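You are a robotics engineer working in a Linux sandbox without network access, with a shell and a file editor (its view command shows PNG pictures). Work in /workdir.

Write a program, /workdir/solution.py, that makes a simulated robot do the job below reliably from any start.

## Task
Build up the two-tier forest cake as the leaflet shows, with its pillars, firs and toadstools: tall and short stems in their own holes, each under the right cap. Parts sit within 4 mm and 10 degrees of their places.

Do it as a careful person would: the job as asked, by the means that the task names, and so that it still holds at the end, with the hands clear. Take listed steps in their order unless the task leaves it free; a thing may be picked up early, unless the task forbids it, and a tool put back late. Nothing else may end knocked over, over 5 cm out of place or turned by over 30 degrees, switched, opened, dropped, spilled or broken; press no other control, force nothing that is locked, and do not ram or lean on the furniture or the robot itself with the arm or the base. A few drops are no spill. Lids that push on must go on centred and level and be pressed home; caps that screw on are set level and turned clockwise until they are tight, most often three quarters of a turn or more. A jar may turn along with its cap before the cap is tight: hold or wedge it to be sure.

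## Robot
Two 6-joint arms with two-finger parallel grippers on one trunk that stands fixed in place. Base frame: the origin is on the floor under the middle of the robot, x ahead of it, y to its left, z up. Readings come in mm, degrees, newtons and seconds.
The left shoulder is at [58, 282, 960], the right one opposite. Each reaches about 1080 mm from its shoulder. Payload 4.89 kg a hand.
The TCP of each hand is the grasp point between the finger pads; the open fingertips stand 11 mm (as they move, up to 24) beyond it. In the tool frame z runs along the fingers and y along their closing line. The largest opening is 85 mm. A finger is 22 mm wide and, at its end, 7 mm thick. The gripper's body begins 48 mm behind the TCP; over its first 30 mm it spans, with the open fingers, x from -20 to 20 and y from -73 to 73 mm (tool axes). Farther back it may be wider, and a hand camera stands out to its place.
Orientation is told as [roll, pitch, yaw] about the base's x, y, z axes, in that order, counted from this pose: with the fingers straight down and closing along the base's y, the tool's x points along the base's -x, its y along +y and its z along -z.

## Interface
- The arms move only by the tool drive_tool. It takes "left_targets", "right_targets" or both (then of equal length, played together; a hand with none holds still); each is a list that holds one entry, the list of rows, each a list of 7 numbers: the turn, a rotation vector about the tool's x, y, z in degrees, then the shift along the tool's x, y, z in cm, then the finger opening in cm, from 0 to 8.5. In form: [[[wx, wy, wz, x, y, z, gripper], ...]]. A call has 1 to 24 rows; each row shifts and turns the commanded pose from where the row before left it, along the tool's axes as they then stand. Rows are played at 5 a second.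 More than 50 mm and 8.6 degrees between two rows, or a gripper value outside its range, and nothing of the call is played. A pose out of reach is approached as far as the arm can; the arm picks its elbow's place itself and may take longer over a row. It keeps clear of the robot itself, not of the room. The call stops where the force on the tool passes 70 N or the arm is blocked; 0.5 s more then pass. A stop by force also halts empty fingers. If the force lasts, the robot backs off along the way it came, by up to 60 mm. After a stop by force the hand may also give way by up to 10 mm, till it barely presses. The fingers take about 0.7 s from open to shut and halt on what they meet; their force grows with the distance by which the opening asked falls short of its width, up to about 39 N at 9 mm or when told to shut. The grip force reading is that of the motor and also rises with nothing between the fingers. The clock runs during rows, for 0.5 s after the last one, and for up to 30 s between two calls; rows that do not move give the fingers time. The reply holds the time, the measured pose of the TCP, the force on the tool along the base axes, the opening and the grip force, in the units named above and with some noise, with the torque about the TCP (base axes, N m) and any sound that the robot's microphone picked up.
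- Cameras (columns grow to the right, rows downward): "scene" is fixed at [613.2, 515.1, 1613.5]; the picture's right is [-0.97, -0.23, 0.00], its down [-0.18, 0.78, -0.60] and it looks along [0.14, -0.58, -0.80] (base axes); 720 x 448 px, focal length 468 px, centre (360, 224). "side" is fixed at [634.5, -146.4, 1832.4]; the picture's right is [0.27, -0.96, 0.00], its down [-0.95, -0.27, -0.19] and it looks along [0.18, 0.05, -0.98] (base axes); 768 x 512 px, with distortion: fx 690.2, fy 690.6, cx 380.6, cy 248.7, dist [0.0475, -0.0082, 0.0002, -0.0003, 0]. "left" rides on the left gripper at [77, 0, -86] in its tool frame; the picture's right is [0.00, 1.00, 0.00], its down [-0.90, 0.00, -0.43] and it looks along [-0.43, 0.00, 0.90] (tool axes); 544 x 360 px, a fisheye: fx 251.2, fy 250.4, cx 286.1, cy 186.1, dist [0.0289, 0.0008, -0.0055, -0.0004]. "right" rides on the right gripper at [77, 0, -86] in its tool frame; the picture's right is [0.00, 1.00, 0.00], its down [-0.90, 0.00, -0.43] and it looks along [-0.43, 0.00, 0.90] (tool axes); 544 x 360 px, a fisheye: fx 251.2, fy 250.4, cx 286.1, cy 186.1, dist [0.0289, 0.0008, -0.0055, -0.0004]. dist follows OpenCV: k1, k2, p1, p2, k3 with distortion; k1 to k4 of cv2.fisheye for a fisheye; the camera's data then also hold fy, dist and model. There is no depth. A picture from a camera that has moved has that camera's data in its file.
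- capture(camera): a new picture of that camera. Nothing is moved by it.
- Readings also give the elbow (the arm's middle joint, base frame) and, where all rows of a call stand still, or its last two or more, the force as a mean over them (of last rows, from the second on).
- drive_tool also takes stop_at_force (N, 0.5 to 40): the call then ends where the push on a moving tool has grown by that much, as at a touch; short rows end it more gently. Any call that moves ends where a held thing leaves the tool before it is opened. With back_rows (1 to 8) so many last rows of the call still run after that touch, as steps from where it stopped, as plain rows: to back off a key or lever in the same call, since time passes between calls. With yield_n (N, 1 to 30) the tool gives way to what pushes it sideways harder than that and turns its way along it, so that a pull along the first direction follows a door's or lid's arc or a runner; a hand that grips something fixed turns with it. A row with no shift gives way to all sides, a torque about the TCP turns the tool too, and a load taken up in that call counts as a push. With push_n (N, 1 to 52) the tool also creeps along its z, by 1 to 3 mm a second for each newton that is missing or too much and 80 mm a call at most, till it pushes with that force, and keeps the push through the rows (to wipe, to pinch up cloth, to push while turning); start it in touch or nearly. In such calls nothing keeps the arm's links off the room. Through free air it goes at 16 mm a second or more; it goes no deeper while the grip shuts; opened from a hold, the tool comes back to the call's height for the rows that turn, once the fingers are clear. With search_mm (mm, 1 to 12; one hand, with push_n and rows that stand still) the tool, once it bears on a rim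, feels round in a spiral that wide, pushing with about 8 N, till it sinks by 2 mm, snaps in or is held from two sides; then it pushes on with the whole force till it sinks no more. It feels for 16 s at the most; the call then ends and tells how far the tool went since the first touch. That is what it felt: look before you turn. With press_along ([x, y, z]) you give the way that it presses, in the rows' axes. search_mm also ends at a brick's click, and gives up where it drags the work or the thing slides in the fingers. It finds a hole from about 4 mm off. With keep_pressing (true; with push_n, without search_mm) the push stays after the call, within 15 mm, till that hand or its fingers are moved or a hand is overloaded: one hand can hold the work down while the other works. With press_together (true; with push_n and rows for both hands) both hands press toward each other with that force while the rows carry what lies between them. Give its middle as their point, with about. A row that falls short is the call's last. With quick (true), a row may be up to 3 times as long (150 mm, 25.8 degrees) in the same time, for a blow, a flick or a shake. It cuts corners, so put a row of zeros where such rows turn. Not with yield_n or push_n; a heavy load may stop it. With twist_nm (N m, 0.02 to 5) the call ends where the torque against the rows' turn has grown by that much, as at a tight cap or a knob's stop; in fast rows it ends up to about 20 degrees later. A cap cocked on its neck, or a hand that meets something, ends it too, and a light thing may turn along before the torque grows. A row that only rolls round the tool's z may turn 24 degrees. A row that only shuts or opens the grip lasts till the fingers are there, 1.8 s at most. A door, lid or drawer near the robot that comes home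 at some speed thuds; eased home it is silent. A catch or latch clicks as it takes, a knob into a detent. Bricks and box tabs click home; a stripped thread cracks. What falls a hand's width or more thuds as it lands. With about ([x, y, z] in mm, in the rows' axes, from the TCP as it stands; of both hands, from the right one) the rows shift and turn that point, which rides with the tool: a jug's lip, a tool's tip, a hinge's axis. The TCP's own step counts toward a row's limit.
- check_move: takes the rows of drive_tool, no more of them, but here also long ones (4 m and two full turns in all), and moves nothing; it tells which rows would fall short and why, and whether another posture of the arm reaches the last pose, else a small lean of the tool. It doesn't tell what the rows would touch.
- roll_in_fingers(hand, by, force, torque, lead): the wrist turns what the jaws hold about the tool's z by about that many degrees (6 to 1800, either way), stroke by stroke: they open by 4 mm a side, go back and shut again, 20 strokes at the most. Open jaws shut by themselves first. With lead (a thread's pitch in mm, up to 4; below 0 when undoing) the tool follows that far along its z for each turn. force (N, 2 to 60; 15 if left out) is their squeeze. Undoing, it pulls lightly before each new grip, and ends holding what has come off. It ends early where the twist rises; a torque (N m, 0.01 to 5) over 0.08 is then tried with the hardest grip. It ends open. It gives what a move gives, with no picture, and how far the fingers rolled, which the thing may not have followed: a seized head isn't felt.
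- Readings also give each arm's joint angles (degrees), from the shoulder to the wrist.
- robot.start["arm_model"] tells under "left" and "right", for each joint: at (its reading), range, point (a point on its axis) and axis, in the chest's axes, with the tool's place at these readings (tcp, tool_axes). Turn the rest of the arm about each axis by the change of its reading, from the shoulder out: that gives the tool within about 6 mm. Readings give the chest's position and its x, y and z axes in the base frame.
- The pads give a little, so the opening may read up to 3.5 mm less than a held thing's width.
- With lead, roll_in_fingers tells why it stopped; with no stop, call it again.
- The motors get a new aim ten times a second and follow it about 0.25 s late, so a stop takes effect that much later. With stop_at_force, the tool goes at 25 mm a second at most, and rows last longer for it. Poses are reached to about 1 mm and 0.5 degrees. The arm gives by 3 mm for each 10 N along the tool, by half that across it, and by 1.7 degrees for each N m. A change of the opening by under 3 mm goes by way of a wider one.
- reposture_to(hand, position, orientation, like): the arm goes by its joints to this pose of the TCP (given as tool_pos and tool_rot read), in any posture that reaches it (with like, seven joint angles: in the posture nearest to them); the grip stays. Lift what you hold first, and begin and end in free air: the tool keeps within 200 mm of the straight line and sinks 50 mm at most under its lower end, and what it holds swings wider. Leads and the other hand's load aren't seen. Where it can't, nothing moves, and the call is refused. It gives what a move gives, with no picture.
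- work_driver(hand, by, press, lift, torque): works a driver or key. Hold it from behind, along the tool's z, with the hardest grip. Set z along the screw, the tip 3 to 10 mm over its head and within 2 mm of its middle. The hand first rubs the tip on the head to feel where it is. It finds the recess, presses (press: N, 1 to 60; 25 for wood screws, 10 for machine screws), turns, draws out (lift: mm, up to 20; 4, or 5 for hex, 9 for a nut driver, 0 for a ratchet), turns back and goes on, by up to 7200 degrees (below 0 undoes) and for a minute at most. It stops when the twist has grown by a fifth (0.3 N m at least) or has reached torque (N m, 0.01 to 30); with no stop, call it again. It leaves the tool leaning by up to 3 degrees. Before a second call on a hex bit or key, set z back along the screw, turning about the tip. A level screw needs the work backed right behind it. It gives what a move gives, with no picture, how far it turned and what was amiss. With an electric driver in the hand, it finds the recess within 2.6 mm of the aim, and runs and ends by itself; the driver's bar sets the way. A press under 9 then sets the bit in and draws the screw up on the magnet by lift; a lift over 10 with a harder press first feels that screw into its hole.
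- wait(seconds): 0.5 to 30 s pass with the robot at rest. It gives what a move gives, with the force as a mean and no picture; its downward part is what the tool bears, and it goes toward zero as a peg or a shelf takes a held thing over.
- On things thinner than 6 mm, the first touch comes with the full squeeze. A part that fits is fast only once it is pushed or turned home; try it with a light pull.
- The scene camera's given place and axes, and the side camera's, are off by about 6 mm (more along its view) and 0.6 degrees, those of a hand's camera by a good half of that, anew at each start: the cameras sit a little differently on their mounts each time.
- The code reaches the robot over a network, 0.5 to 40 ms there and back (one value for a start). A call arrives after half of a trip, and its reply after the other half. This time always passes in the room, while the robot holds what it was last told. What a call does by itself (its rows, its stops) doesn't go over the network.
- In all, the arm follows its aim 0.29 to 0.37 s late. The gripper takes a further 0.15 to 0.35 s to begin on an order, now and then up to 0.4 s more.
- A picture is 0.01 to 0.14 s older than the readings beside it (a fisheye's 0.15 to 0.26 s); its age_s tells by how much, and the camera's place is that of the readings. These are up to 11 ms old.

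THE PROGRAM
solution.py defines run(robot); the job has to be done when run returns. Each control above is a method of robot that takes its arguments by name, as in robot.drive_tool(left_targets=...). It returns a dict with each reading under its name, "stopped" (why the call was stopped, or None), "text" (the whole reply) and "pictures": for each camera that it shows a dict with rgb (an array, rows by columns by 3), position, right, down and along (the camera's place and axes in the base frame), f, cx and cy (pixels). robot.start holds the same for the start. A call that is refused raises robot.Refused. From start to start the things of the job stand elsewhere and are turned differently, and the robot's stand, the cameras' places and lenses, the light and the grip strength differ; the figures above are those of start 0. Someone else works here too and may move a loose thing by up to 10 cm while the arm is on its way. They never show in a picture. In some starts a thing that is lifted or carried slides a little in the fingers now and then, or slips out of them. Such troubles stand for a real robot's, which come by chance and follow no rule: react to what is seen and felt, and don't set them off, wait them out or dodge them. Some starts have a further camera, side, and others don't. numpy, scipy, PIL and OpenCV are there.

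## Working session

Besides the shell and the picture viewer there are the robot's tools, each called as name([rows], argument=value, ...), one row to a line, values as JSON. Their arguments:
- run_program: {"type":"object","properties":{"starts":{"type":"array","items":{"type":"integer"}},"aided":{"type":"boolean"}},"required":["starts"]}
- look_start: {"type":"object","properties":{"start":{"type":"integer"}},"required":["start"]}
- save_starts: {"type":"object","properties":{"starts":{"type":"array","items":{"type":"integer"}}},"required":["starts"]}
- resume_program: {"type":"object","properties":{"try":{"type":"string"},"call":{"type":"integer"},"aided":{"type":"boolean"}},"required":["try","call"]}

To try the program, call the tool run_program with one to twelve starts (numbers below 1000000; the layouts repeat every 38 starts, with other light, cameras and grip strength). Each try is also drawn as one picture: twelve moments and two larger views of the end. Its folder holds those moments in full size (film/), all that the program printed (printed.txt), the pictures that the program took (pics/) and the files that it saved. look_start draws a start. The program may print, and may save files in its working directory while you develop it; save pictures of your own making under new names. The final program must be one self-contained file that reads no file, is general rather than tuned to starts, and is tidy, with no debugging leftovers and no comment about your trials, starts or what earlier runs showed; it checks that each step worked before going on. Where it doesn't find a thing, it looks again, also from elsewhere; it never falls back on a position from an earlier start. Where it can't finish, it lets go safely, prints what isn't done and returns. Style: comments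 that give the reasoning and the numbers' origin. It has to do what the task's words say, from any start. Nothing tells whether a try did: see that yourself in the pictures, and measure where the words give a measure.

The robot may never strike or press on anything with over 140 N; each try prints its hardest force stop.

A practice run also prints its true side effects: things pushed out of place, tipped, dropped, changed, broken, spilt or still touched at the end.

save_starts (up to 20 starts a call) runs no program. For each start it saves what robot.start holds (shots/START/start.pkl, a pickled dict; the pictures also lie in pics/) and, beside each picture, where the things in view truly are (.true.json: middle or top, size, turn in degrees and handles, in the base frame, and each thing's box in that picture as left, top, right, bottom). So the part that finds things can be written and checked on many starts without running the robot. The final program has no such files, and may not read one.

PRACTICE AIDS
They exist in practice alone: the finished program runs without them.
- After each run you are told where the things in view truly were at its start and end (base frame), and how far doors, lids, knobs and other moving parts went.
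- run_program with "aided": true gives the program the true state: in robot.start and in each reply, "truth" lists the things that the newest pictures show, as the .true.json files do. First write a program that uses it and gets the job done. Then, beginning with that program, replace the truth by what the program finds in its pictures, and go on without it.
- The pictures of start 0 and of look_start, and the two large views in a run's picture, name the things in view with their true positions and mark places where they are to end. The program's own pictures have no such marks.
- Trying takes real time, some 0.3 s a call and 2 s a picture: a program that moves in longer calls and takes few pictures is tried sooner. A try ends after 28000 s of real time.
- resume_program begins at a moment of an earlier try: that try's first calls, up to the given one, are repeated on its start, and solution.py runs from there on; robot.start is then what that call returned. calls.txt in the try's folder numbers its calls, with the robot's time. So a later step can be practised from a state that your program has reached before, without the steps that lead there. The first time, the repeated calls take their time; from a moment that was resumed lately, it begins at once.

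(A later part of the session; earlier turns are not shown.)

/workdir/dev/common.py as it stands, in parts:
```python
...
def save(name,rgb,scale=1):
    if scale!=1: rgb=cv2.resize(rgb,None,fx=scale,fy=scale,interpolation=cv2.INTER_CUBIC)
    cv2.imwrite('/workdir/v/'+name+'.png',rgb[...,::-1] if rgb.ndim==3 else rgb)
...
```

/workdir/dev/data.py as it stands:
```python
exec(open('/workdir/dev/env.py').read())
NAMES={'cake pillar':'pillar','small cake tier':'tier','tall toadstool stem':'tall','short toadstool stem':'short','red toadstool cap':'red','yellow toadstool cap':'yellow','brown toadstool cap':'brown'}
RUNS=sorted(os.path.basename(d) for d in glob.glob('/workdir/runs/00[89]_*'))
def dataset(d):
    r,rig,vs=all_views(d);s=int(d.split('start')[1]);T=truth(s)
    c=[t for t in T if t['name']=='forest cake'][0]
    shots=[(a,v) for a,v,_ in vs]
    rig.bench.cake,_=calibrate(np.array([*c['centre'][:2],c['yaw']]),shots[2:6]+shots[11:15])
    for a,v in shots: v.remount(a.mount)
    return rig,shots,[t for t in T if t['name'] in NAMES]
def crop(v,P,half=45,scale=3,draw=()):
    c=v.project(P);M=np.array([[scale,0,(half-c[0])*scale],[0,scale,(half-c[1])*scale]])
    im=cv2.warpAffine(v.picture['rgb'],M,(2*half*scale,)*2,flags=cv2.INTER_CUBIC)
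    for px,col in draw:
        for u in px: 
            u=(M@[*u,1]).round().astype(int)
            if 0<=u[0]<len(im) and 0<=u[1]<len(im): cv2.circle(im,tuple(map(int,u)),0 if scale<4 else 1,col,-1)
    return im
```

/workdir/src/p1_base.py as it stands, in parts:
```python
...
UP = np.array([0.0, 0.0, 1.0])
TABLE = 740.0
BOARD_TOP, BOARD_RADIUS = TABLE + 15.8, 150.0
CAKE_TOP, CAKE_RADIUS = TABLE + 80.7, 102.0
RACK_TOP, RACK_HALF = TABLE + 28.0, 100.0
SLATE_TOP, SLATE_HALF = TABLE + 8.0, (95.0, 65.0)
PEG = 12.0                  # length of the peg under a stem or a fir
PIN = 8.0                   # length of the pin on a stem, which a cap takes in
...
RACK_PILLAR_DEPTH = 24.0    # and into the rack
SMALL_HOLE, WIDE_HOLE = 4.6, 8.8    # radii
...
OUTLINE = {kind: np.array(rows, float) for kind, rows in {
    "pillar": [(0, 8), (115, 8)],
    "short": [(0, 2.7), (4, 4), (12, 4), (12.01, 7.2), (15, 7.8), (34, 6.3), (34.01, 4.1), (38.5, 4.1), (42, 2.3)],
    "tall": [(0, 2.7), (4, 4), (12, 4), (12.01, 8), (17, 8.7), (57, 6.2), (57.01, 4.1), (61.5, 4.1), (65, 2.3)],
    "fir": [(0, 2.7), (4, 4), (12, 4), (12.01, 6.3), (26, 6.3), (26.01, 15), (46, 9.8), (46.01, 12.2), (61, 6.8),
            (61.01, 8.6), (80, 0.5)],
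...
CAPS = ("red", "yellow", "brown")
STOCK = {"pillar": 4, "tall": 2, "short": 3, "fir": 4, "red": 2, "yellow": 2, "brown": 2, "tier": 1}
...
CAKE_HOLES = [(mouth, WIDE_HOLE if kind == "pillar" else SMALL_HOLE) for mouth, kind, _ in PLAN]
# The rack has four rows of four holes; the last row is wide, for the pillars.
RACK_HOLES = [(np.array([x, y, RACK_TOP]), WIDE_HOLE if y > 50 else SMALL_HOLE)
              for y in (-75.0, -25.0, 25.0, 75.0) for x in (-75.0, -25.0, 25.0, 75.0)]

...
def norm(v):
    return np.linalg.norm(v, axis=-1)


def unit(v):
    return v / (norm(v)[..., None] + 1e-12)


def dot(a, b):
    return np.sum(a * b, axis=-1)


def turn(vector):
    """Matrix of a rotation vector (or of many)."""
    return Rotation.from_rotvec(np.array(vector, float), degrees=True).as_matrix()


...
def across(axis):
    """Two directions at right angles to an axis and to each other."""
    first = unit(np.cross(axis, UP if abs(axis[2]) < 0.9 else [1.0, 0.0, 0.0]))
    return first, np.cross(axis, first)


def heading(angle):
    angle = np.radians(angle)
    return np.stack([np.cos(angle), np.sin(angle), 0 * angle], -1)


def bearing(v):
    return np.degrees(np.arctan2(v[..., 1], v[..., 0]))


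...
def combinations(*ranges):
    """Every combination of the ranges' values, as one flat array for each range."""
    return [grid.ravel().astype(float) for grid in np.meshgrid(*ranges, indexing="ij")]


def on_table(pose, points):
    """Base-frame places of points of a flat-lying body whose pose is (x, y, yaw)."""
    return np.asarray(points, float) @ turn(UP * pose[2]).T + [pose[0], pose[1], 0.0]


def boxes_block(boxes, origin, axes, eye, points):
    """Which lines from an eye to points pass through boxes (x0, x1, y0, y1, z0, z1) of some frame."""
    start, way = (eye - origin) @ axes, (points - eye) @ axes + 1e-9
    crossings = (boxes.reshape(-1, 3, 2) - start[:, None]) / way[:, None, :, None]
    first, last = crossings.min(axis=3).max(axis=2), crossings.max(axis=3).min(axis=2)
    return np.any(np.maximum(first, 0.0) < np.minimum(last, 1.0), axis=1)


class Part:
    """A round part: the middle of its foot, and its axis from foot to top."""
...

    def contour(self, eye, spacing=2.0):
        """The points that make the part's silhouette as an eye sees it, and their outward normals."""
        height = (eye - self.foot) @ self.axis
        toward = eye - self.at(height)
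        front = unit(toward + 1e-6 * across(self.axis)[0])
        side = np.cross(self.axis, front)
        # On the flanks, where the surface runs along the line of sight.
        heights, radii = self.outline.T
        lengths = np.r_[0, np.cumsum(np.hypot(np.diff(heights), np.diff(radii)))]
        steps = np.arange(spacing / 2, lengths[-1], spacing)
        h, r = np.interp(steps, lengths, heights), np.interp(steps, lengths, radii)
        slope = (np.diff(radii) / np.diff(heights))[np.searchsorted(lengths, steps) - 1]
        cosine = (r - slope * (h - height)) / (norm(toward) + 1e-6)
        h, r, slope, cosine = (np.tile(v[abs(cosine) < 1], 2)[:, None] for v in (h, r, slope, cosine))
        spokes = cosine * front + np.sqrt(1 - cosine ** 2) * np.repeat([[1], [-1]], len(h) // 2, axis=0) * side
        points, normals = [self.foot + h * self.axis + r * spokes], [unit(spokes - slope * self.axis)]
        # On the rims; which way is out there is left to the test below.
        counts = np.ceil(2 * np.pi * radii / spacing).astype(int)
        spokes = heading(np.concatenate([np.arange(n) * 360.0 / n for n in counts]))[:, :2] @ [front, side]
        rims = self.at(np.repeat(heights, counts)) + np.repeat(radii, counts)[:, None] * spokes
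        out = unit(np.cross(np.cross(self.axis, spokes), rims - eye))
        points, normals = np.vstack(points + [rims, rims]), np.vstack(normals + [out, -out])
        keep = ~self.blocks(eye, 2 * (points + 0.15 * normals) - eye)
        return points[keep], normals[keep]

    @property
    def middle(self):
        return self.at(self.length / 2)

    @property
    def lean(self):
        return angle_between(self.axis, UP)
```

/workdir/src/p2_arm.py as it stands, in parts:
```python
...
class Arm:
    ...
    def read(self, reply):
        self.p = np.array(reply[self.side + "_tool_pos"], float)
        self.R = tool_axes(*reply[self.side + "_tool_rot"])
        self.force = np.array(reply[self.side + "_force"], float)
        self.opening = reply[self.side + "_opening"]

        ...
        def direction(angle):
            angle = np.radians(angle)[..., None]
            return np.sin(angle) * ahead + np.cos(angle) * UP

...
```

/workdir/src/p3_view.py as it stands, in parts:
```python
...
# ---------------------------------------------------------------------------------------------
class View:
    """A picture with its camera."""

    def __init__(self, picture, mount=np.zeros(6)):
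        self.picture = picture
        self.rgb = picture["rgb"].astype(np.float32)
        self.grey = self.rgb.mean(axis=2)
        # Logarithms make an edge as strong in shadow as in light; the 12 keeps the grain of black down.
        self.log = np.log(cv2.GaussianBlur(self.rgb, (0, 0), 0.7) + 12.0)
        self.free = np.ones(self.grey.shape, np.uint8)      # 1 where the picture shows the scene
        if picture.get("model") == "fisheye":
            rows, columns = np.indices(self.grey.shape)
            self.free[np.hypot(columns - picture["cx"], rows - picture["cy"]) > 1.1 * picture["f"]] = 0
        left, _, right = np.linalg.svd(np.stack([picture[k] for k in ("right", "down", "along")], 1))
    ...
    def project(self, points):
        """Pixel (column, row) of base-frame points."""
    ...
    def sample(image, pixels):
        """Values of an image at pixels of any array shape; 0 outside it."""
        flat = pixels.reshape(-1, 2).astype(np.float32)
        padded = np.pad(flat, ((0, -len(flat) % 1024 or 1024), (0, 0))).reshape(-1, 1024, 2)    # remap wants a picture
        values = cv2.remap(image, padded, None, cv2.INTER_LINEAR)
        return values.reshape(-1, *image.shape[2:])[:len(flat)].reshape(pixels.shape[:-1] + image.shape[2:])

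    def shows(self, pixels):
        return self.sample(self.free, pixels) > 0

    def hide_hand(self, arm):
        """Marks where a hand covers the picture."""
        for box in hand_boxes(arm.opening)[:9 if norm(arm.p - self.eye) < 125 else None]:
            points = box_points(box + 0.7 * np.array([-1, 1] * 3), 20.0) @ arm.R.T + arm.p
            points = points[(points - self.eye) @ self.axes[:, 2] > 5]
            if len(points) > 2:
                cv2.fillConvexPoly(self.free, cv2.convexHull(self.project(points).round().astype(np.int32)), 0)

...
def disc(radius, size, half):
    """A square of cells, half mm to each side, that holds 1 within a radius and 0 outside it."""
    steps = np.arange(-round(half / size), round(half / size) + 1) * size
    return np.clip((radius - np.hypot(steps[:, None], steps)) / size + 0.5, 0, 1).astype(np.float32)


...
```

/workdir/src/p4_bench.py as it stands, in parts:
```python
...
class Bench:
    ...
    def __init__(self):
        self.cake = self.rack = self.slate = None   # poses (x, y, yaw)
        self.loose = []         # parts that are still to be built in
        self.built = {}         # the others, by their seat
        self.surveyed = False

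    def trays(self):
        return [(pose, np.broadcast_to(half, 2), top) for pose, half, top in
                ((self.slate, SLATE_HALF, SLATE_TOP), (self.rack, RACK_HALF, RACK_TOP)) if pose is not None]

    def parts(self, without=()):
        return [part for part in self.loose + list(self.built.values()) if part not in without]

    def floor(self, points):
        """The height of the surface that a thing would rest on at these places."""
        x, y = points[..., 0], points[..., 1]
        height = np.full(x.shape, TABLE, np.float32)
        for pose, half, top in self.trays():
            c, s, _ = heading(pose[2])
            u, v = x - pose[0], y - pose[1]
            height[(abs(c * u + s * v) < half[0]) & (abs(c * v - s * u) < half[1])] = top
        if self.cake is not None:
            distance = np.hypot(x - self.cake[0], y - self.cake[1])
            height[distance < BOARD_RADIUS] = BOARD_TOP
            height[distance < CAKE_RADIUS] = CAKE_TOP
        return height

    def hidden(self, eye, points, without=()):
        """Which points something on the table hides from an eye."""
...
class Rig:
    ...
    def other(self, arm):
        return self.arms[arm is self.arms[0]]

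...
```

View /workdir/v/a.png

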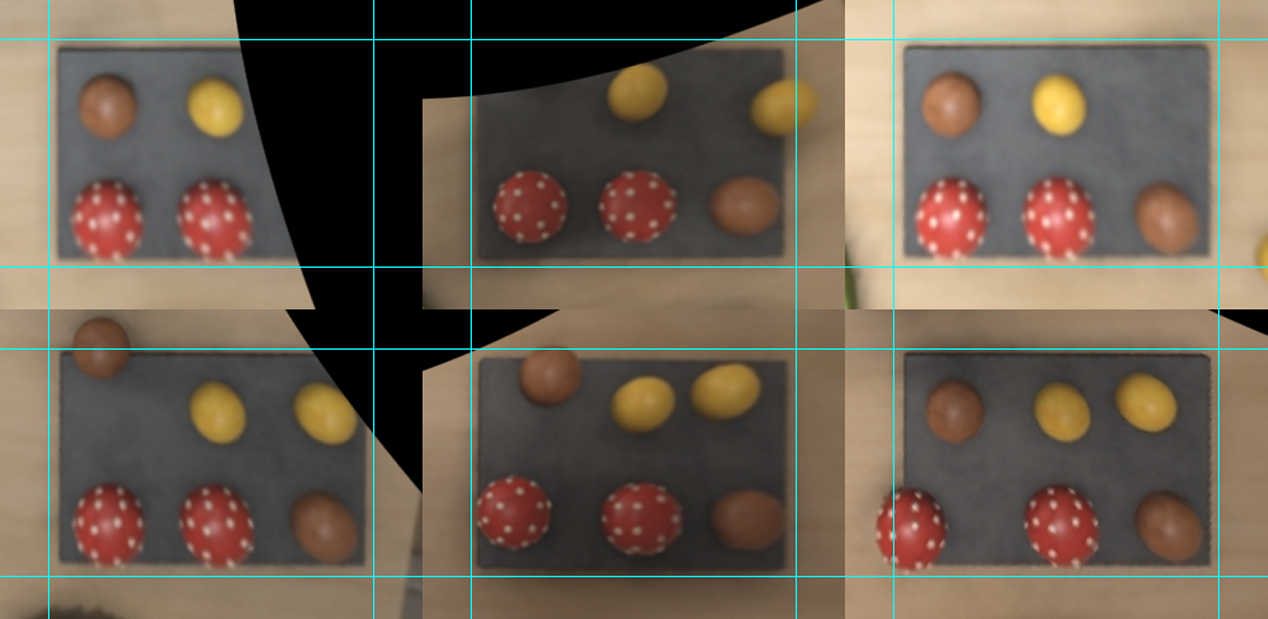

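```bash
cd /workdir; python3 - <<'E'
s=open('src/p1_base.py').read()
a=s.index('    def contour(self');b=s.index('    @property\n    def middle')
s=s[:a]+'''    def edges(self, eye, spacing=2.0):
        """Points on the edges that an eye sees of the part, and the edges' directions."""
        height = (eye - self.foot) @ self.axis
        toward = eye - self.at(height)
        front = unit(toward + 1e-6 * across(self.axis)[0])
        side = np.cross(self.axis, front)
        closed = np.vstack([[self.outline[0, 0], 0], self.outline, [self.length, 0]])
        runs = np.diff(closed, axis=0)
        lengths, slants = norm(runs), unit(runs)
        facing = slants[:, ::-1] * [-1, 1]      # each stretch's normal, along the axis and outward

        # On the flanks, where the surface runs along the line of sight.
        stretch = np.repeat(np.arange(len(runs)), np.round(lengths / spacing).astype(int))
        share = (np.arange(len(stretch)) - np.searchsorted(stretch, stretch) + 0.5) / np.bincount(stretch)[stretch]
        flank = closed[stretch] + share[:, None] * runs[stretch]
        cosine = dot(flank - [height, 0], facing[stretch]) / (facing[stretch, 1] * norm(toward) + 1e-9)
        keep = np.tile(np.flatnonzero(abs(cosine) < 1), 2)
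        flank_angle = np.arccos(cosine[keep]) * np.repeat([1, -1], len(keep) // 2)

        # On the rims: all round where they are sharp, else where only one of their faces is seen.
        counts = np.ceil(2 * np.pi * self.outline[:, 1] / spacing).astype(int)
        rim = np.repeat(np.arange(len(counts)), counts)
        rim_angle = 2 * np.pi * (np.arange(len(rim)) - np.searchsorted(rim, rim)) / counts[rim]
        sight = np.stack([height + 0 * rim, norm(toward) * np.cos(rim_angle)], -1) - self.outline[rim]
        lower, upper = facing[rim], facing[rim + 1]
        edge = (dot(lower, upper) < 0.7) | (dot(sight, lower) * dot(sight, upper) < 0)

        angle = np.r_[flank_angle, rim_angle[edge]][:, None]
        spokes = np.cos(angle) * front + np.sin(angle) * side
        points, normals = (v[:, :1] * self.axis + v[:, 1:] * spokes for v in (
            np.vstack([flank[keep], self.outline[rim[edge]]]), np.vstack([facing[stretch[keep]], unit(lower + upper)[edge]])))
        directions = np.cross(self.axis, spokes)
        directions[:len(keep)] = np.cross(normals, directions)[:len(keep)]
        seen = ~self.blocks(eye, self.foot + points + 0.3 * normals)
        return self.foot + points[seen], directions[seen]

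    def overlaps(self, other):
        mine, theirs = (np.linspace(part.outline[0, 0], part.length, 12) for part in (self, other))
        return np.any(norm(self.at(mine)[:, None] - other.at(theirs)) < 0.6 * (self.radius(mine)[:, None] + other.radius(theirs)))

'''+s[b:]
s=s.replace('''RACK_HOLES = [(np.array([x, y, RACK_TOP]), WIDE_HOLE if y > 50 else SMALL_HOLE)
              for y in (-75.0, -25.0, 25.0, 75.0) for x in (-75.0, -25.0, 25.0, 75.0)]''','''RACK_MOUTHS = np.stack(combinations([-75, -25, 25, 75], [-75, -25, 25, 75], [RACK_TOP]), -1)''')
s=s.replace("# The rack has four rows of four holes; the last row is wide, for the pillars.\nRACK_MOUTHS = np.stack(combinations([-75, -25, 25, 75], [-75, -25, 25, 75], [RACK_TOP]), -1)","RACK_MOUTHS = np.array([(x, y, RACK_TOP) for x in (-75, -25, 25, 75) for y in (-75, -25, 25, 75)])")
s+='''

class Tray:
    """The rack or the slate: a flat box on the table."""

    def __init__(self, kind, pose):
        self.kind, self.pose = kind, np.array(pose, float)
        self.half, self.top = TRAYS[kind]
        self.middle = np.array([*self.pose[:2], self.top])
        self.score = 0.0

    def moved(self, rotation, shift):
        return Tray(self.kind, [*(rotation @ self.middle + shift)[:2], self.pose[2] + bearing(rotation[:, 0])])

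    def blocks(self, eye, points):
        box = np.r_[np.outer(self.half, [-1, 1]).ravel(), TABLE - self.top, -0.5]
        return boxes_block(box, self.middle, turn(UP * self.pose[2]), eye, points)

    def edges(self, eye, spacing=6.0):
        """Points on the rim of its top, and the rim's direction."""
        corners = on_table(self.pose, [[x * self.half[0], y * self.half[1], self.top]
                                       for x, y in ((1, 1), (-1, 1), (-1, -1), (1, -1), (1, 1))])
        sides = [np.linspace(a, b, int(norm(b - a) / spacing)) for a, b in zip(corners, corners[1:])]
        return np.vstack([side[1:-1] for side in sides]), unit(np.vstack([side[2:] - side[1:-1] for side in sides]))
'''
s=s.replace('''RACK_TOP, RACK_HALF = TABLE + 28.0, 100.0
SLATE_TOP, SLATE_HALF = TABLE + 8.0, (95.0, 65.0)
''','''RACK_TOP = TABLE + 28.0
TRAYS = {"rack": ((100.0, 100.0), RACK_TOP), "slate": ((95.0, 65.0), TABLE + 8.0)}     # half sizes, top
''')
open('src/p1_base.py','w').write(s)

s=open('src/p4_bench.py').read()
s=s.replace('''        self.cake = self.rack = self.slate = None   # poses (x, y, yaw)
''','''        self.cake = None        # its pose: x, y, yaw
        self.trays = {}         # by kind
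''')
a=s.index('    def trays(self)');b=s.index('    def parts(self')
s=s[:a]+s[b:]
s=s.replace('''        for pose, half, top in self.trays():
            c, s, _ = heading(pose[2])
            u, v = x - pose[0], y - pose[1]
            height[(abs(c * u + s * v) < half[0]) & (abs(c * v - s * u) < half[1])] = top
''','''        for tray in self.trays.values():
            c, s, _ = heading(tray.pose[2])
            u, v = x - tray.pose[0], y - tray.pose[1]
            height[(abs(c * u + s * v) < tray.half[0]) & (abs(c * v - s * u) < tray.half[1])] = tray.top
''')
s=s.replace('''        for pose, half, top in self.trays():
            box = np.array([-half[0], half[0], -half[1], half[1], TABLE, top - 0.5])
            hidden |= boxes_block(box, on_table(pose, np.zeros(3)), turn(UP * pose[2]), eye, points)
''','''        for tray in self.trays.values():
            hidden |= tray.blocks(eye, points)
''')
open('src/p4_bench.py','w').write(s)

s=open('src/p3_view.py').read()
s=s.replace('''class View:
    """A picture with its camera."""

    def __init__(self, picture, mount=np.zeros(6)):
        self.picture = picture
''','''# Colours as brightness, green over red and green over blue (logarithms, counted from the table's
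# colour), and how far each strays with the shade; read off the parts in close-up pictures.
COLOURS = {name: np.array(rows) for name, rows in {
    "board": [(-0.29, 0.25, 0.32), (0.6, 0.08, 0.10)],
    "rack": [(-0.22, -0.14, 0.07), (0.4, 0.05, 0.07)],
    "slate": [(-0.57, 0.11, -0.22), (0.4, 0.06, 0.06)],
    "fir": [(-0.79, 0.34, 0.11), (0.4, 0.12, 0.09)],
    "red": [(-0.30, -0.55, -0.15), (0.5, 0.20, 0.10)],
    "yellow": [(-0.14, -0.08, 0.44), (0.5, 0.08, 0.13)],
    "brown": [(-0.39, -0.19, 0.0), (0.35, 0.055, 0.07)],
    "cream": [(0.0, 0.03, -0.02), (0.6, 0.08, 0.12)],
}.items()}


class View:
    """A picture with its camera."""

    def __init__(self, picture, mount=np.zeros(6), tint=None):
        self.picture = picture
        self.tint = tint    # the table's colour as this camera shows it
''')
s=s.replace('''    def hide_hand(self, arm):''','''    def likeness(self, name):
        """How well each pixel fits a colour, 0 to 1.  The cream parts are hardly told from the table
        by their colour, so "spot" marks what is small and bluer and brighter than its surroundings."""
        if name not in self.maps:
            if name == "spot":
                raised = cv2.morphologyEx(self.log[..., 2], cv2.MORPH_TOPHAT, (disc(11, 1, 11) > 0.5).astype(np.uint8))
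                self.maps[name] = np.clip(raised / 0.25 - 0.15, 0, 1) * self.likeness("cream")
            else:
                colour = (self.log - self.tint) @ np.array([[1 / 3, -1, 0], [1 / 3, 1, 1], [1 / 3, 0, -1]])
                mean, spread = COLOURS[name]
                self.maps[name] = np.exp(-0.5 * np.sum(((colour - mean) / spread) ** 2, axis=2)).astype(np.float32)
        return self.maps[name]

    @functools.cached_property
    def edge_field(self):
        """Each pixel's edge as a vector at twice its normal's angle, so that dark-to-light and
        light-to-dark count alike.  Faint edges reach nearly the same length, 1, as strong ones."""
        gx, gy = (cv2.Sobel(self.log, -1, *order, scale=1 / 8) for order in ((1, 0), (0, 1)))
        field = np.stack([dot(gx, gx) - dot(gy, gy), 2 * dot(gx, gy)], -1)
        strength = norm(field)
        floor = 4 * np.percentile(strength[self.free > 0], 30) + 1e-4       # keeps the grain down
        return (field / (cv2.dilate(strength, np.ones((3, 3), np.uint8)) + floor)[..., None]).astype(np.float32)

    def behind_hands(self, points):
        return np.any([boxes_block(boxes + np.array([-1, 1] * 3), p, R, self.eye, points) for boxes, p, R in self.hands], axis=0)

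    def hide_hand(self, arm):''')
open('src/p3_view.py','w').write(s)
E
cat > src/p5_find.py <<'E'
# ---------------------------------------------------------------------------------------------
# Finding things
# ---------------------------------------------------------------------------------------------
OFFSETS = np.arange(-14.0, 14.1, 0.5)       # pixels across an expected edge at which it is looked for
SCATTER = np.random.default_rng(0).normal(size=(400, 6))


def freedoms(shifts=(), turns=()):
    """The ways a thing may be off, as rows of a shift and a turn, each of the size to be expected."""
    return np.array([[*shift, 0, 0, 0] for shift in shifts] + [[0, 0, 0, *spin] for spin in turns], float)


def leeway(level, height, lean, spin=0.0):
    return freedoms(np.diag([level, level, height]), np.diag([lean, lean, spin]))


class Match:
    """A thing's edges laid over pictures.  For each point of them that is in sight: how much there is
    an edge at each offset across it, and how far it shifts as the thing moves."""

    def __init__(self, thing, views, bench, without=()):
        self.thing = thing
        profiles, slopes, weights = [np.zeros((0, len(OFFSETS)))], [np.zeros((0, 6))], [np.zeros(0)]
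        self.sight = 0.0        # how many whole sights of the thing the views add up to
        for view in views:
            points, directions = thing.edges(view.eye)
            count = len(points)
            keep = view.shows(view.project(points)) & ~view.behind_hands(points)
            points, directions = points[keep], directions[keep]
            keep = ~bench.hidden(view.eye, points, without)
            points, directions = points[keep], directions[keep]
            if len(points) < 8:
                continue
            pixels = view.project(points)
            jacobian = view.project(points[:, None] + np.eye(3)) - pixels[:, None]
            along = np.einsum("nk,nkj->nj", directions, jacobian)
            normal = unit(along[:, ::-1] * [1, -1])
            doubled = np.stack([normal[:, 0] ** 2 - normal[:, 1] ** 2, 2 * normal[:, 0] * normal[:, 1]], -1)
            field = view.sample(view.edge_field, pixels[:, None] + OFFSETS[:, None] * normal[:, None])
            profiles.append(dot(field, doubled[:, None]))
            slope = dot(jacobian, normal[:, None])
            slopes.append(np.hstack([slope, np.radians(np.cross(points - thing.middle, slope))]))
            weights.append(np.minimum(norm(along), 1.5))        # by the edge's length in the picture
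            self.sight += len(points) / count
        self.profiles, self.slopes, self.weights = np.vstack(profiles), np.vstack(slopes), np.concatenate(weights)
        self.score = self.weights @ self.profiles[:, abs(OFFSETS) < 0.6].max(axis=1) / (self.weights.sum() + 10)

    def shifted(self, step):
        rotation = turn(step[3:])
        return self.thing.moved(rotation, self.thing.middle - rotation @ self.thing.middle + step[:3])

    def scatter(self, ways, blur):
        """The best of many trial steps, and its score."""
        trials = SCATTER[:, :len(ways)] * np.linspace(0, 1.1, len(SCATTER))[:, None] ** 0.5
        index = np.rint((self.slopes @ (trials @ ways).T - OFFSETS[0]) * 2).astype(int).clip(0, len(OFFSETS) - 1)
        profiles = gaussian_filter1d(self.profiles, 2 * blur, axis=1)
        scores = self.weights @ np.take_along_axis(profiles, index, axis=1) / (self.weights.sum() + 10)
        best = np.argmax(scores - 0.003 * dot(trials, trials))
        return trials[best] @ ways, scores[best]

    def polish(self, ways, so_far):
        """The step that draws each point to the edge beside it, by least squares.  Edges are seen to
        about a pixel, and neighbouring points err together, so that each counts for a tenth."""
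        slopes, x = self.slopes @ ways.T, np.zeros(len(ways))
        so_far = so_far @ np.linalg.pinv(ways)
        for width in (1.6, 1.6, 1.2, 1.2, 0.9, 0.9, 0.9, 0.9):
            pull = self.profiles.clip(0) ** 2 * np.exp(-0.5 * ((OFFSETS - (slopes @ x)[:, None]) / width) ** 2)
            mass = pull.sum(axis=1) + 1e-9
            weighted = slopes.T * (0.3 * self.weights * mass / (mass + 1))
            x = np.linalg.solve(weighted @ slopes + np.eye(len(ways)), weighted @ (pull @ OFFSETS / mass) - so_far)
        return x @ ways


def fit(thing, views, bench, ways, without=()):
    """Moves a thing, in the given ways, to where the pictures show its edges, and scores it."""
    without, total = [thing, *without], np.zeros(6)
    for stage in range(4):
        match = Match(thing, views, bench, without)
        step = match.scatter(ways / (1 + 2 * stage), 1.5 - 0.7 * stage)[0] if stage < 2 else match.polish(ways, total)
        thing, total = match.shifted(step), total + step
    match = Match(thing, views, bench, without)
    thing.score, thing.sight = match.score, match.sight
    return thing


def facing(views, point, count):
    """The nearest views that have a point in their picture."""
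    views = [view for view in views if view.shows(view.project(point))]
    return sorted(views, key=lambda view: norm(view.eye - point))[:count]


def colour_map(views, name, points):
    """How well points have a colour in all views; near views count for more."""
    total = weights = 1e-3
    for view in views:
        pixels = view.project(points)
        weight = view.shows(pixels) / (1 + (norm(points - view.eye) / 300) ** 4)
        total, weights = total + weight * view.sample(view.likeness(name), pixels), weights + weight
    return (total / (weights + 0.15)).astype(np.float32)


def level_grid(middle, half, size, z):
    x, y = [middle[k] + np.arange(-half[k], half[k] + 1e-6, size) for k in (0, 1)]
    return np.stack(np.broadcast_arrays(x[:, None], y, z), -1)


def best_match(image, template):
    match = cv2.filter2D(image, -1, template.astype(np.float32), borderType=cv2.BORDER_CONSTANT)
    return match.max(), np.unravel_index(match.argmax(), match.shape)


def find_cake(views):
    """The middle of the cake, roughly, by its green board; or None."""
    grid = level_grid((850, 0), (400, 700), 4.0, BOARD_TOP)
    ring = disc(BOARD_RADIUS, 4.0, 172) - disc(CAKE_RADIUS + 4, 4.0, 172)
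    score, at = best_match(colour_map(views, "board", grid), (2 * ring - disc(170, 4.0, 172)) / ring.sum())
    return grid[at][:2] if score > 0.15 else None


def find_tray(kind, views, bench):
    """The rack or the slate, by its colour and then by its rim; or None."""
    half, top = TRAYS[kind]
    grid, patch = level_grid(bench.cake, (320, 640), 4.0, top), level_grid((0, 0), (168, 168), 4.0, 0.0)
    image, found = colour_map(views, kind, grid), []
    for yaw in range(0, 180, 6):
        outside = np.max(abs(patch @ turn(UP * yaw))[..., :2] - half, axis=-1)
        score, at = best_match(image, (2.0 * (outside < 0) - (outside < 18)) / np.sum(outside < 0))
        found.append((score, *grid[at][:2], yaw))
    score, *pose = max(found)
    tray = Tray(kind, pose)
    tray = fit(tray, facing(views, tray.middle, 6), bench, leeway(5, 0, 0, 3))
    return tray if score > 0.15 and tray.score > 0.25 else None


def resting_ways(kind):
    """How a part can rest on a level floor: the height of its middle and the tilt of its axis; and
    the colour that gives it away then, with that patch's height over the floor and its radius."""
    length, radius = OUTLINE[kind][-1, 0], OUTLINE[kind][:, 1].max()
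    if kind in CAPS:
        return [(length / 2, 0.0, kind, 9.0, radius - 2), (length / 2, 180.0, "cream_disc", length, radius - 3)][:1]
    if kind == "fir":
        return [(length / 2, 0.0, "fir", 38.0, 9.0), (11.5, 100.0, "fir", 12.0, 10.0)]
    standing = (length / 2, 0.0, "spot", length - 5, 6.0)
    return [standing] if kind == "tier" else [standing, (radius - 0.7, 90.0 if kind == "pillar" else 93.0, "spot", 10.0, 7.0)]


def usual_leeway(part):
    """How far off a part that rests somewhere may be from a first guess."""
    if part.kind in CAPS:
        return leeway(4, 2, 10)
    if part.lean < 20:
        return leeway(3, 0.4, 1.5)
    level, down = across(part.axis)
    return freedoms([3 * level, part.length / 8 * part.axis, 1.5 * down], [4 * level, 10 * UP])


def colour_fit(part, views, bench, without=()):
    """How well the part has its colour where the views show it, 0 to 1."""
    name = part.kind if part.kind in COLOURS else "cream"
    heights = np.linspace(0.7, 0.85, 5) if part.kind == "tier" else np.linspace(0.35, 0.75, 5)
    found = [0.0]
    for view in views:
        points = part.at(heights * part.length)
        points = points + unit(view.eye - points) * part.radius(heights * part.length)[:, None]
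        pixels = view.project(points)
        seen = view.shows(pixels) & ~view.behind_hands(points) & ~bench.hidden(view.eye, points, [part, *without])
        found += list(view.sample(view.likeness(name), pixels)[seen])
    return np.mean(found)


def guesses(kind, views, bench, grid):
    """Poses at which a part may be, in groups of which at most one is right."""
    if "rack" in bench.trays and kind not in CAPS + ("tier",):
        for mouth in on_table(bench.trays["rack"].pose, RACK_MOUTHS):
            yield [Part(kind, mouth - UP * (RACK_PILLAR_DEPTH if kind == "pillar" else PEG))]
    length = OUTLINE[kind][-1, 0]
    for height, tilt, colour, patch_height, radius in resting_ways(kind):
        image = grid.colour(views, colour, patch_height)
        shape = disc(radius, grid.size, radius + 2)
        image = cv2.filter2D(image, -1, shape / shape.sum())
        peaks = np.argwhere((image == cv2.dilate(image, np.ones((9, 9), np.uint8))) & (image > 0.15))
        for at in sorted(map(tuple, peaks), key=lambda at: -image[at])[:STOCK[kind] + 8]:
            axes = [turn(tilt * heading(angle)) @ UP for angle in np.arange(0, 360.0, 20 if 0 < tilt < 180 else 360)]
            yield [Part(kind, grid.points[at] + UP * height - axis * length / 2, axis) for axis in axes]


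class Patchwork:
    """A grid over the floor of the bench, with the colours found above it."""

    def __init__(self, bench, middle, half):
        self.size, self.maps = 2.5, {}
        self.points = level_grid(middle, half, self.size, 0.0).copy()
        self.points[..., 2] = bench.floor(self.points)

    def colour(self, views, name, height):
        if (name, height) not in self.maps:
            self.maps[name, height] = colour_map(views, name, self.points + UP * height)
        return self.maps[name, height]


def find_parts(wanted, views, bench, middle, half):
    """Looks for parts (a count for each kind) in a stretch of the table; returns the likeliest."""
    grid, candidates = Patchwork(bench, middle, half), []
    for kind in wanted:
        for group in guesses(kind, views, bench, grid):
            near = facing(views, group[0].middle, 6)
            if any(group[0].overlaps(part) for part in bench.parts()) and len(group) == 1:
                continue
            rated = []
            for part in group:
                if colour_fit(part, near, bench) > 0.2:
                    match = Match(part, near[:4], bench)
                    step, score = match.scatter(usual_leeway(part), 1.5)
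                    rated.append((score, match.shifted(step)))
            for score, part in sorted(rated, key=lambda pair: -pair[0])[:3]:
                if score > 0.08:
                    part = fit(part, near, bench, usual_leeway(part))
                    part.colour = colour_fit(part, near, bench)
                    candidates.append(part)
    return candidates
E
cat >> dev/data.py <<'E'
def board_tint(views,B):
    L=[]
    for v in views:
        pts=np.array([*B.cake[:2],BOARD_TOP])+heading(np.arange(0,360,3))*140;px=v.project(pts);L+=list(v.sample(v.log,px)[v.shows(px)&~B.hidden(v.eye,pts)])
    return np.median(L,axis=0)-[-.3,-.05,-.37]
def full(d):
    rig,shots,T=dataset(d)
    for a in rig.arms:
        vs=[v for b,v in shots if b is a];t=board_tint(vs,rig.bench)
        for v in vs: v.tint=t
    return rig,[v for _,v in shots],T
def nearest(P,T):
    c=[(norm(P.middle-t['centre']),k) for k,t in enumerate(T) if NAMES[t['name']]==P.kind]
    return T[min(c)[1]] if c else None
E
cat > dev/t3.py <<'E'
exec(open('/workdir/dev/data.py').read())
for d in sys.argv[1:]:
    rig,views,T=full(d);B=rig.bench;t0=time.time()
    for k in TRAYS:
        B.trays[k]=find_tray(k,views,B);print(k,B.trays[k].pose,B.trays[k].score)
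    t1=time.time();C=find_parts(STOCK,views,B,B.cake,(280,620));print(d,len(C),t1-t0,time.time()-t1)
    got=[]
    for P in sorted(C,key=lambda P:-P.score):
        if P.score<.12: break
        o=[Q for Q in got if Q.overlaps(P)]
        if o:
            if not hasattr(o[0],'rival') and (o[0].kind!=P.kind or o[0].axis@P.axis<.5): o[0].rival=(P.kind,round(P.score,2))
        else: got.append(P)
    for P in got:
        t=nearest(P,T);print(f'{P.kind:7s}{P.score:.2f} col {P.colour:.2f} sight {P.sight:.1f} lean {P.lean:5.1f}',P.middle.round(),'' if t is None or norm(P.middle-t['centre'])>15 else f"err {(P.middle-t['centre']).round(1)} tilt {t['tilt']}",getattr(P,'rival',''))
E
python3 dev/t3.py 008_start2 009_start26
```

```text
rack [824.07 203.61  89.9 ] 0.7020484884370455
slate [ 704.3  -377.75   93.7 ] 0.7625488592433108
008_start2 126 1.0134425163269043 34.22373700141907
brown  0.77 col 0.45 sight 5.7 lean   1.2 [ 666. -317.  761.] err [1.  0.4 2.6] tilt 0 
yellow 0.76 col 0.70 sight 6.0 lean   3.5 [ 671. -381.  763.] err [1.8 0.2 3.5] tilt 0 
brown  0.73 col 0.68 sight 6.0 lean   9.6 [ 742. -441.  761.] err [ 1.5 -1.5  3.4] tilt 0 
yellow 0.70 col 0.70 sight 5.6 lean   3.1 [ 674. -444.  763.] err [1.3 0.6 3.9] tilt 0 
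tier   0.61 col 0.72 sight 5.2 lean   0.4 [ 879. -361.  792.] err [2.1 0.2 1. ] tilt 0 ('tall', np.float64(0.15))
pillar 0.57 col 0.74 sight 3.6 lean   0.7 [899. 278. 802.] err [ 1.  -2.5  0.7] tilt 0 ('tall', np.float64(0.3))
pillar 0.55 col 0.73 sight 4.2 lean   0.5 [899. 129. 802.] err [ 1.2 -1.3  0.5] tilt 0 ('tall', np.float64(0.26))
tall   0.53 col 0.75 sight 5.0 lean   0.2 [798. 229. 789.] err [ 0.2 -1.3  0.5] tilt 0 ('pillar', np.float64(0.29))
pillar 0.51 col 0.59 sight 3.8 lean   0.3 [899. 228. 801.] err [ 0.6 -1.7  0.5] tilt 0 ('tall', np.float64(0.25))
tall   0.50 col 0.76 sight 4.7 lean   0.9 [798. 129. 789.] err [ 0.5 -0.8  0.8] tilt 0 ('short', np.float64(0.3))
pillar 0.50 col 0.64 sight 4.0 lean   0.4 [899. 178. 802.] err [ 0.7 -1.5  0.7] tilt 0 ('tall', np.float64(0.25))
red    0.47 col 0.68 sight 4.9 lean   8.8 [ 734. -310.  763.] err [1.1 2.1 4.7] tilt 0 
pillar 0.46 col 0.47 sight 5.7 lean  87.2 [1078. -254.  749.]  ('pillar', np.float64(0.46))
red    0.46 col 0.58 sight 5.5 lean   0.9 [ 737. -376.  761.]  
fir    0.44 col 0.82 sight 5.8 lean   0.7 [849. 344. 780.]  ('fir', np.float64(0.15))
fir    0.43 col 0.83 sight 4.9 lean   1.0 [848. 228. 795.]  ('fir', np.float64(0.18))
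fir    0.41 col 0.83 sight 5.2 lean   0.7 [849. 178. 796.]  ('fir', np.float64(0.18))
fir    0.41 col 0.78 sight 5.2 lean   1.0 [849. 129. 795.]  ('fir', np.float64(0.17))
short  0.34 col 0.74 sight 5.0 lean   0.4 [715. 187. 761.] err [ 0.6 -1.2  0.3] tilt 0 ('pillar', np.float64(0.2))
short  0.33 col 0.73 sight 5.4 lean   0.2 [707. 133. 761.] err [ 1.5 -1.   0.2] tilt 0 ('pillar', np.float64(0.18))
tall   0.29 col 0.59 sight 5.5 lean  86.4 [724. -92. 828.]  ('pillar', np.float64(0.29))
pillar 0.29 col 0.67 sight 4.0 lean  99.2 [805.   9. 827.]  ('pillar', np.float64(0.28))
pillar 0.29 col 0.81 sight 3.8 lean  88.9 [842.  85. 747.]  ('pillar', np.float64(0.25))
tall   0.28 col 0.52 sight 6.0 lean  95.0 [ 858. -313.  749.]  ('tall', np.float64(0.24))
pillar 0.27 col 0.43 sight 5.0 lean  82.5 [ 781. -163.  827.]  ('pillar', np.float64(0.23))
pillar 0.26 col 0.65 sight 5.3 lean  82.1 [758. 524. 746.]  ('pillar', np.float64(0.24))
tall   0.25 col 0.68 sight 5.4 lean   1.7 [897. 292. 801.]  
pillar 0.25 col 0.68 sight 5.3 lean   4.2 [893. 162. 825.]  
brown  0.24 col 0.29 sight 2.8 lean   4.9 [743. 284. 774.]  
tier   0.20 col 0.64 sight 6.0 lean   3.7 [807. -66. 871.]  
pillar 0.20 col 0.60 sight 3.2 lean  89.7 [728. 117. 749.]  ('short', np.float64(0.13))
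tall   0.19 col 0.76 sight 5.3 lean   2.7 [898. 142. 801.]  
short  0.16 col 0.65 sight 5.7 lean  96.0 [ 715. -100.  827.]  
rack [822.01 104.03  89.77] 0.6325596714262428
slate [ 700.85 -500.35   91.07] 0.6482588068061329
009_start26 112 1.0420453548431396 29.46251153945923
yellow 0.77 col 0.61 sight 6.0 lean   3.5 [ 667. -502.  762.] err [ 0.1 -0.9  2.9] tilt 0 
yellow 0.75 col 0.60 sight 6.0 lean   6.1 [ 663. -552.  762.] err [0.6 0.4 2.8] tilt 0 
brown  0.74 col 0.44 sight 6.0 lean   1.4 [ 665. -438.  761.] err [ 0.4 -0.9  2.6] tilt 0 
brown  0.70 col 0.54 sight 5.8 lean   6.7 [ 736. -565.  761.] err [ 0.5 -1.2  3.3] tilt 0 
pillar 0.58 col 0.79 sight 4.5 lean   0.4 [898. 178. 802.] err [-0.4 -1.8  0.5] tilt 0 ('tall', np.float64(0.31))
tall   0.54 col 0.83 sight 4.8 lean   0.6 [797.  30. 789.] err [-0.6 -0.4  0.5] tilt 0 ('pillar', np.float64(0.29))
tier   0.53 col 0.70 sight 5.7 lean   0.3 [ 875. -493.  792.] err [ 0.5 -0.6  0.8] tilt 0 
pillar 0.52 col 0.78 sight 3.9 lean   1.4 [898.  30. 801.] err [ 0.3 -0.4  0.3] tilt 0 ('tall', np.float64(0.3))
tall   0.51 col 0.82 sight 5.5 lean   1.2 [797. 130. 789.] err [-1.3 -0.4  0.7] tilt 0 ('short', np.float64(0.25))
pillar 0.51 col 0.68 sight 4.4 lean   0.6 [897. 128. 802.] err [-0.7 -1.9  0.6] tilt 0 ('tall', np.float64(0.22))
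pillar 0.47 col 0.65 sight 3.8 lean   0.8 [898.  79. 801.] err [-0.2 -0.9  0.5] tilt 0 ('tall', np.float64(0.25))
fir    0.45 col 0.55 sight 6.0 lean 101.0 [835. 261. 752.]  
pillar 0.45 col 0.51 sight 5.1 lean  86.3 [1041. -216.  748.]  ('pillar', np.float64(0.43))
red    0.45 col 0.59 sight 6.0 lean   1.5 [ 734. -500.  760.]  
short  0.43 col 0.44 sight 5.5 lean  92.5 [766. -21. 749.] err [-1.3 -0.2  1.9] tilt 93 ('tall', np.float64(0.36))
red    0.42 col 0.47 sight 5.7 lean   7.5 [ 735. -409.  759.] err [-0.6  0.8  0.8] tilt 0 
fir    0.39 col 0.87 sight 4.6 lean   0.7 [847. 129. 795.]  ('fir', np.float64(0.17))
pillar 0.38 col 0.14 sight 1.2 lean  93.9 [826. 203. 748.]  ('pillar', np.float64(0.25))
tall   0.37 col 0.08 sight 3.1 lean  92.4 [ 641. -432.  745.]  ('tall', np.float64(0.35))
fir    0.36 col 0.84 sight 5.0 lean   0.4 [848.  29. 795.]  ('fir', np.float64(0.15))
fir    0.35 col 0.81 sight 5.3 lean   0.3 [847.  79. 795.]  ('fir', np.float64(0.16))
pillar 0.30 col 0.81 sight 4.6 lean  87.5 [ 626. -461.  748.]  ('pillar', np.float64(0.3))
pillar 0.29 col 0.58 sight 4.7 lean  97.7 [ 781. -101.  826.]  ('pillar', np.float64(0.27))
pillar 0.24 col 0.57 sight 5.1 lean  90.0 [ 830. -453.  745.]  ('tall', np.float64(0.23))
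tall   0.22 col 0.81 sight 2.8 lean  92.0 [781. -20. 747.]  ('short', np.float64(0.18))
pillar 0.22 col 0.66 sight 3.3 lean  85.7 [744. 432. 745.]  ('pillar', np.float64(0.18))
tier   0.19 col 0.52 sight 6.0 lean   2.3 [ 831. -182.  872.]  
short  0.13 col 0.59 sight 6.0 lean   0.9 [909. 162. 789.]  
```

```bash
cd /workdir; cat >> dev/data.py <<'E'
def overlay(P,v,B,half=32,scale=4,others=()):
    dr=[]
    for Q,col in ((P,(0,255,255)),)+tuple((o,(255,0,255)) for o in others):
        pts,_=Q.edges(v.eye);ok=~B.hidden(v.eye,pts,[P,Q])&~v.behind_hands(pts);dr.append((v.project(pts[ok]),col))
    im=crop(v,P.middle,half,scale);im=np.clip(im*(170/max(np.percentile(im,90),60)),0,255).astype(np.uint8);c=v.project(P.middle)
    for px,col in dr:
        for u in ((px-c+half)*scale).round().astype(int):
            if 0<=u.min() and u.max()<len(im)-1: im[u[1]:u[1]+1,u[0]:u[0]+2]=col
    return im
E
python3 - <<'E'
exec(open('/workdir/dev/data.py').read())
rig,views,T=full('009_start26');B=rig.bench
for k in TRAYS: B.trays[k]=find_tray(k,views,B)
g=Patchwork(B,B.cake,(280,620))
m=[g.colour(views,'spot',h)[::-1,::-1] for h in (10,37)]
top=np.hstack(m).clip(0,1)*255;top=cv2.cvtColor(cv2.resize(top,(1536,350)).astype(np.uint8),cv2.COLOR_GRAY2RGB)
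rows=[top]
for P in (Part('yellow',[667,-501,748]),Part('red',[735,-500,748]),Part('brown',[665,-437,748]),Part('fir',[848,130,756])):
    rows.append(np.hstack([overlay(P,v,B,32 if P.kind in CAPS else 42,4 if P.kind in CAPS else 3)[:252,:252].repeat(1,0) for v in facing(views,P.middle,6)]+[np.zeros((252,24,3),np.uint8)]))
save('a',np.vstack(rows))
E
```

```text
(no output)
```

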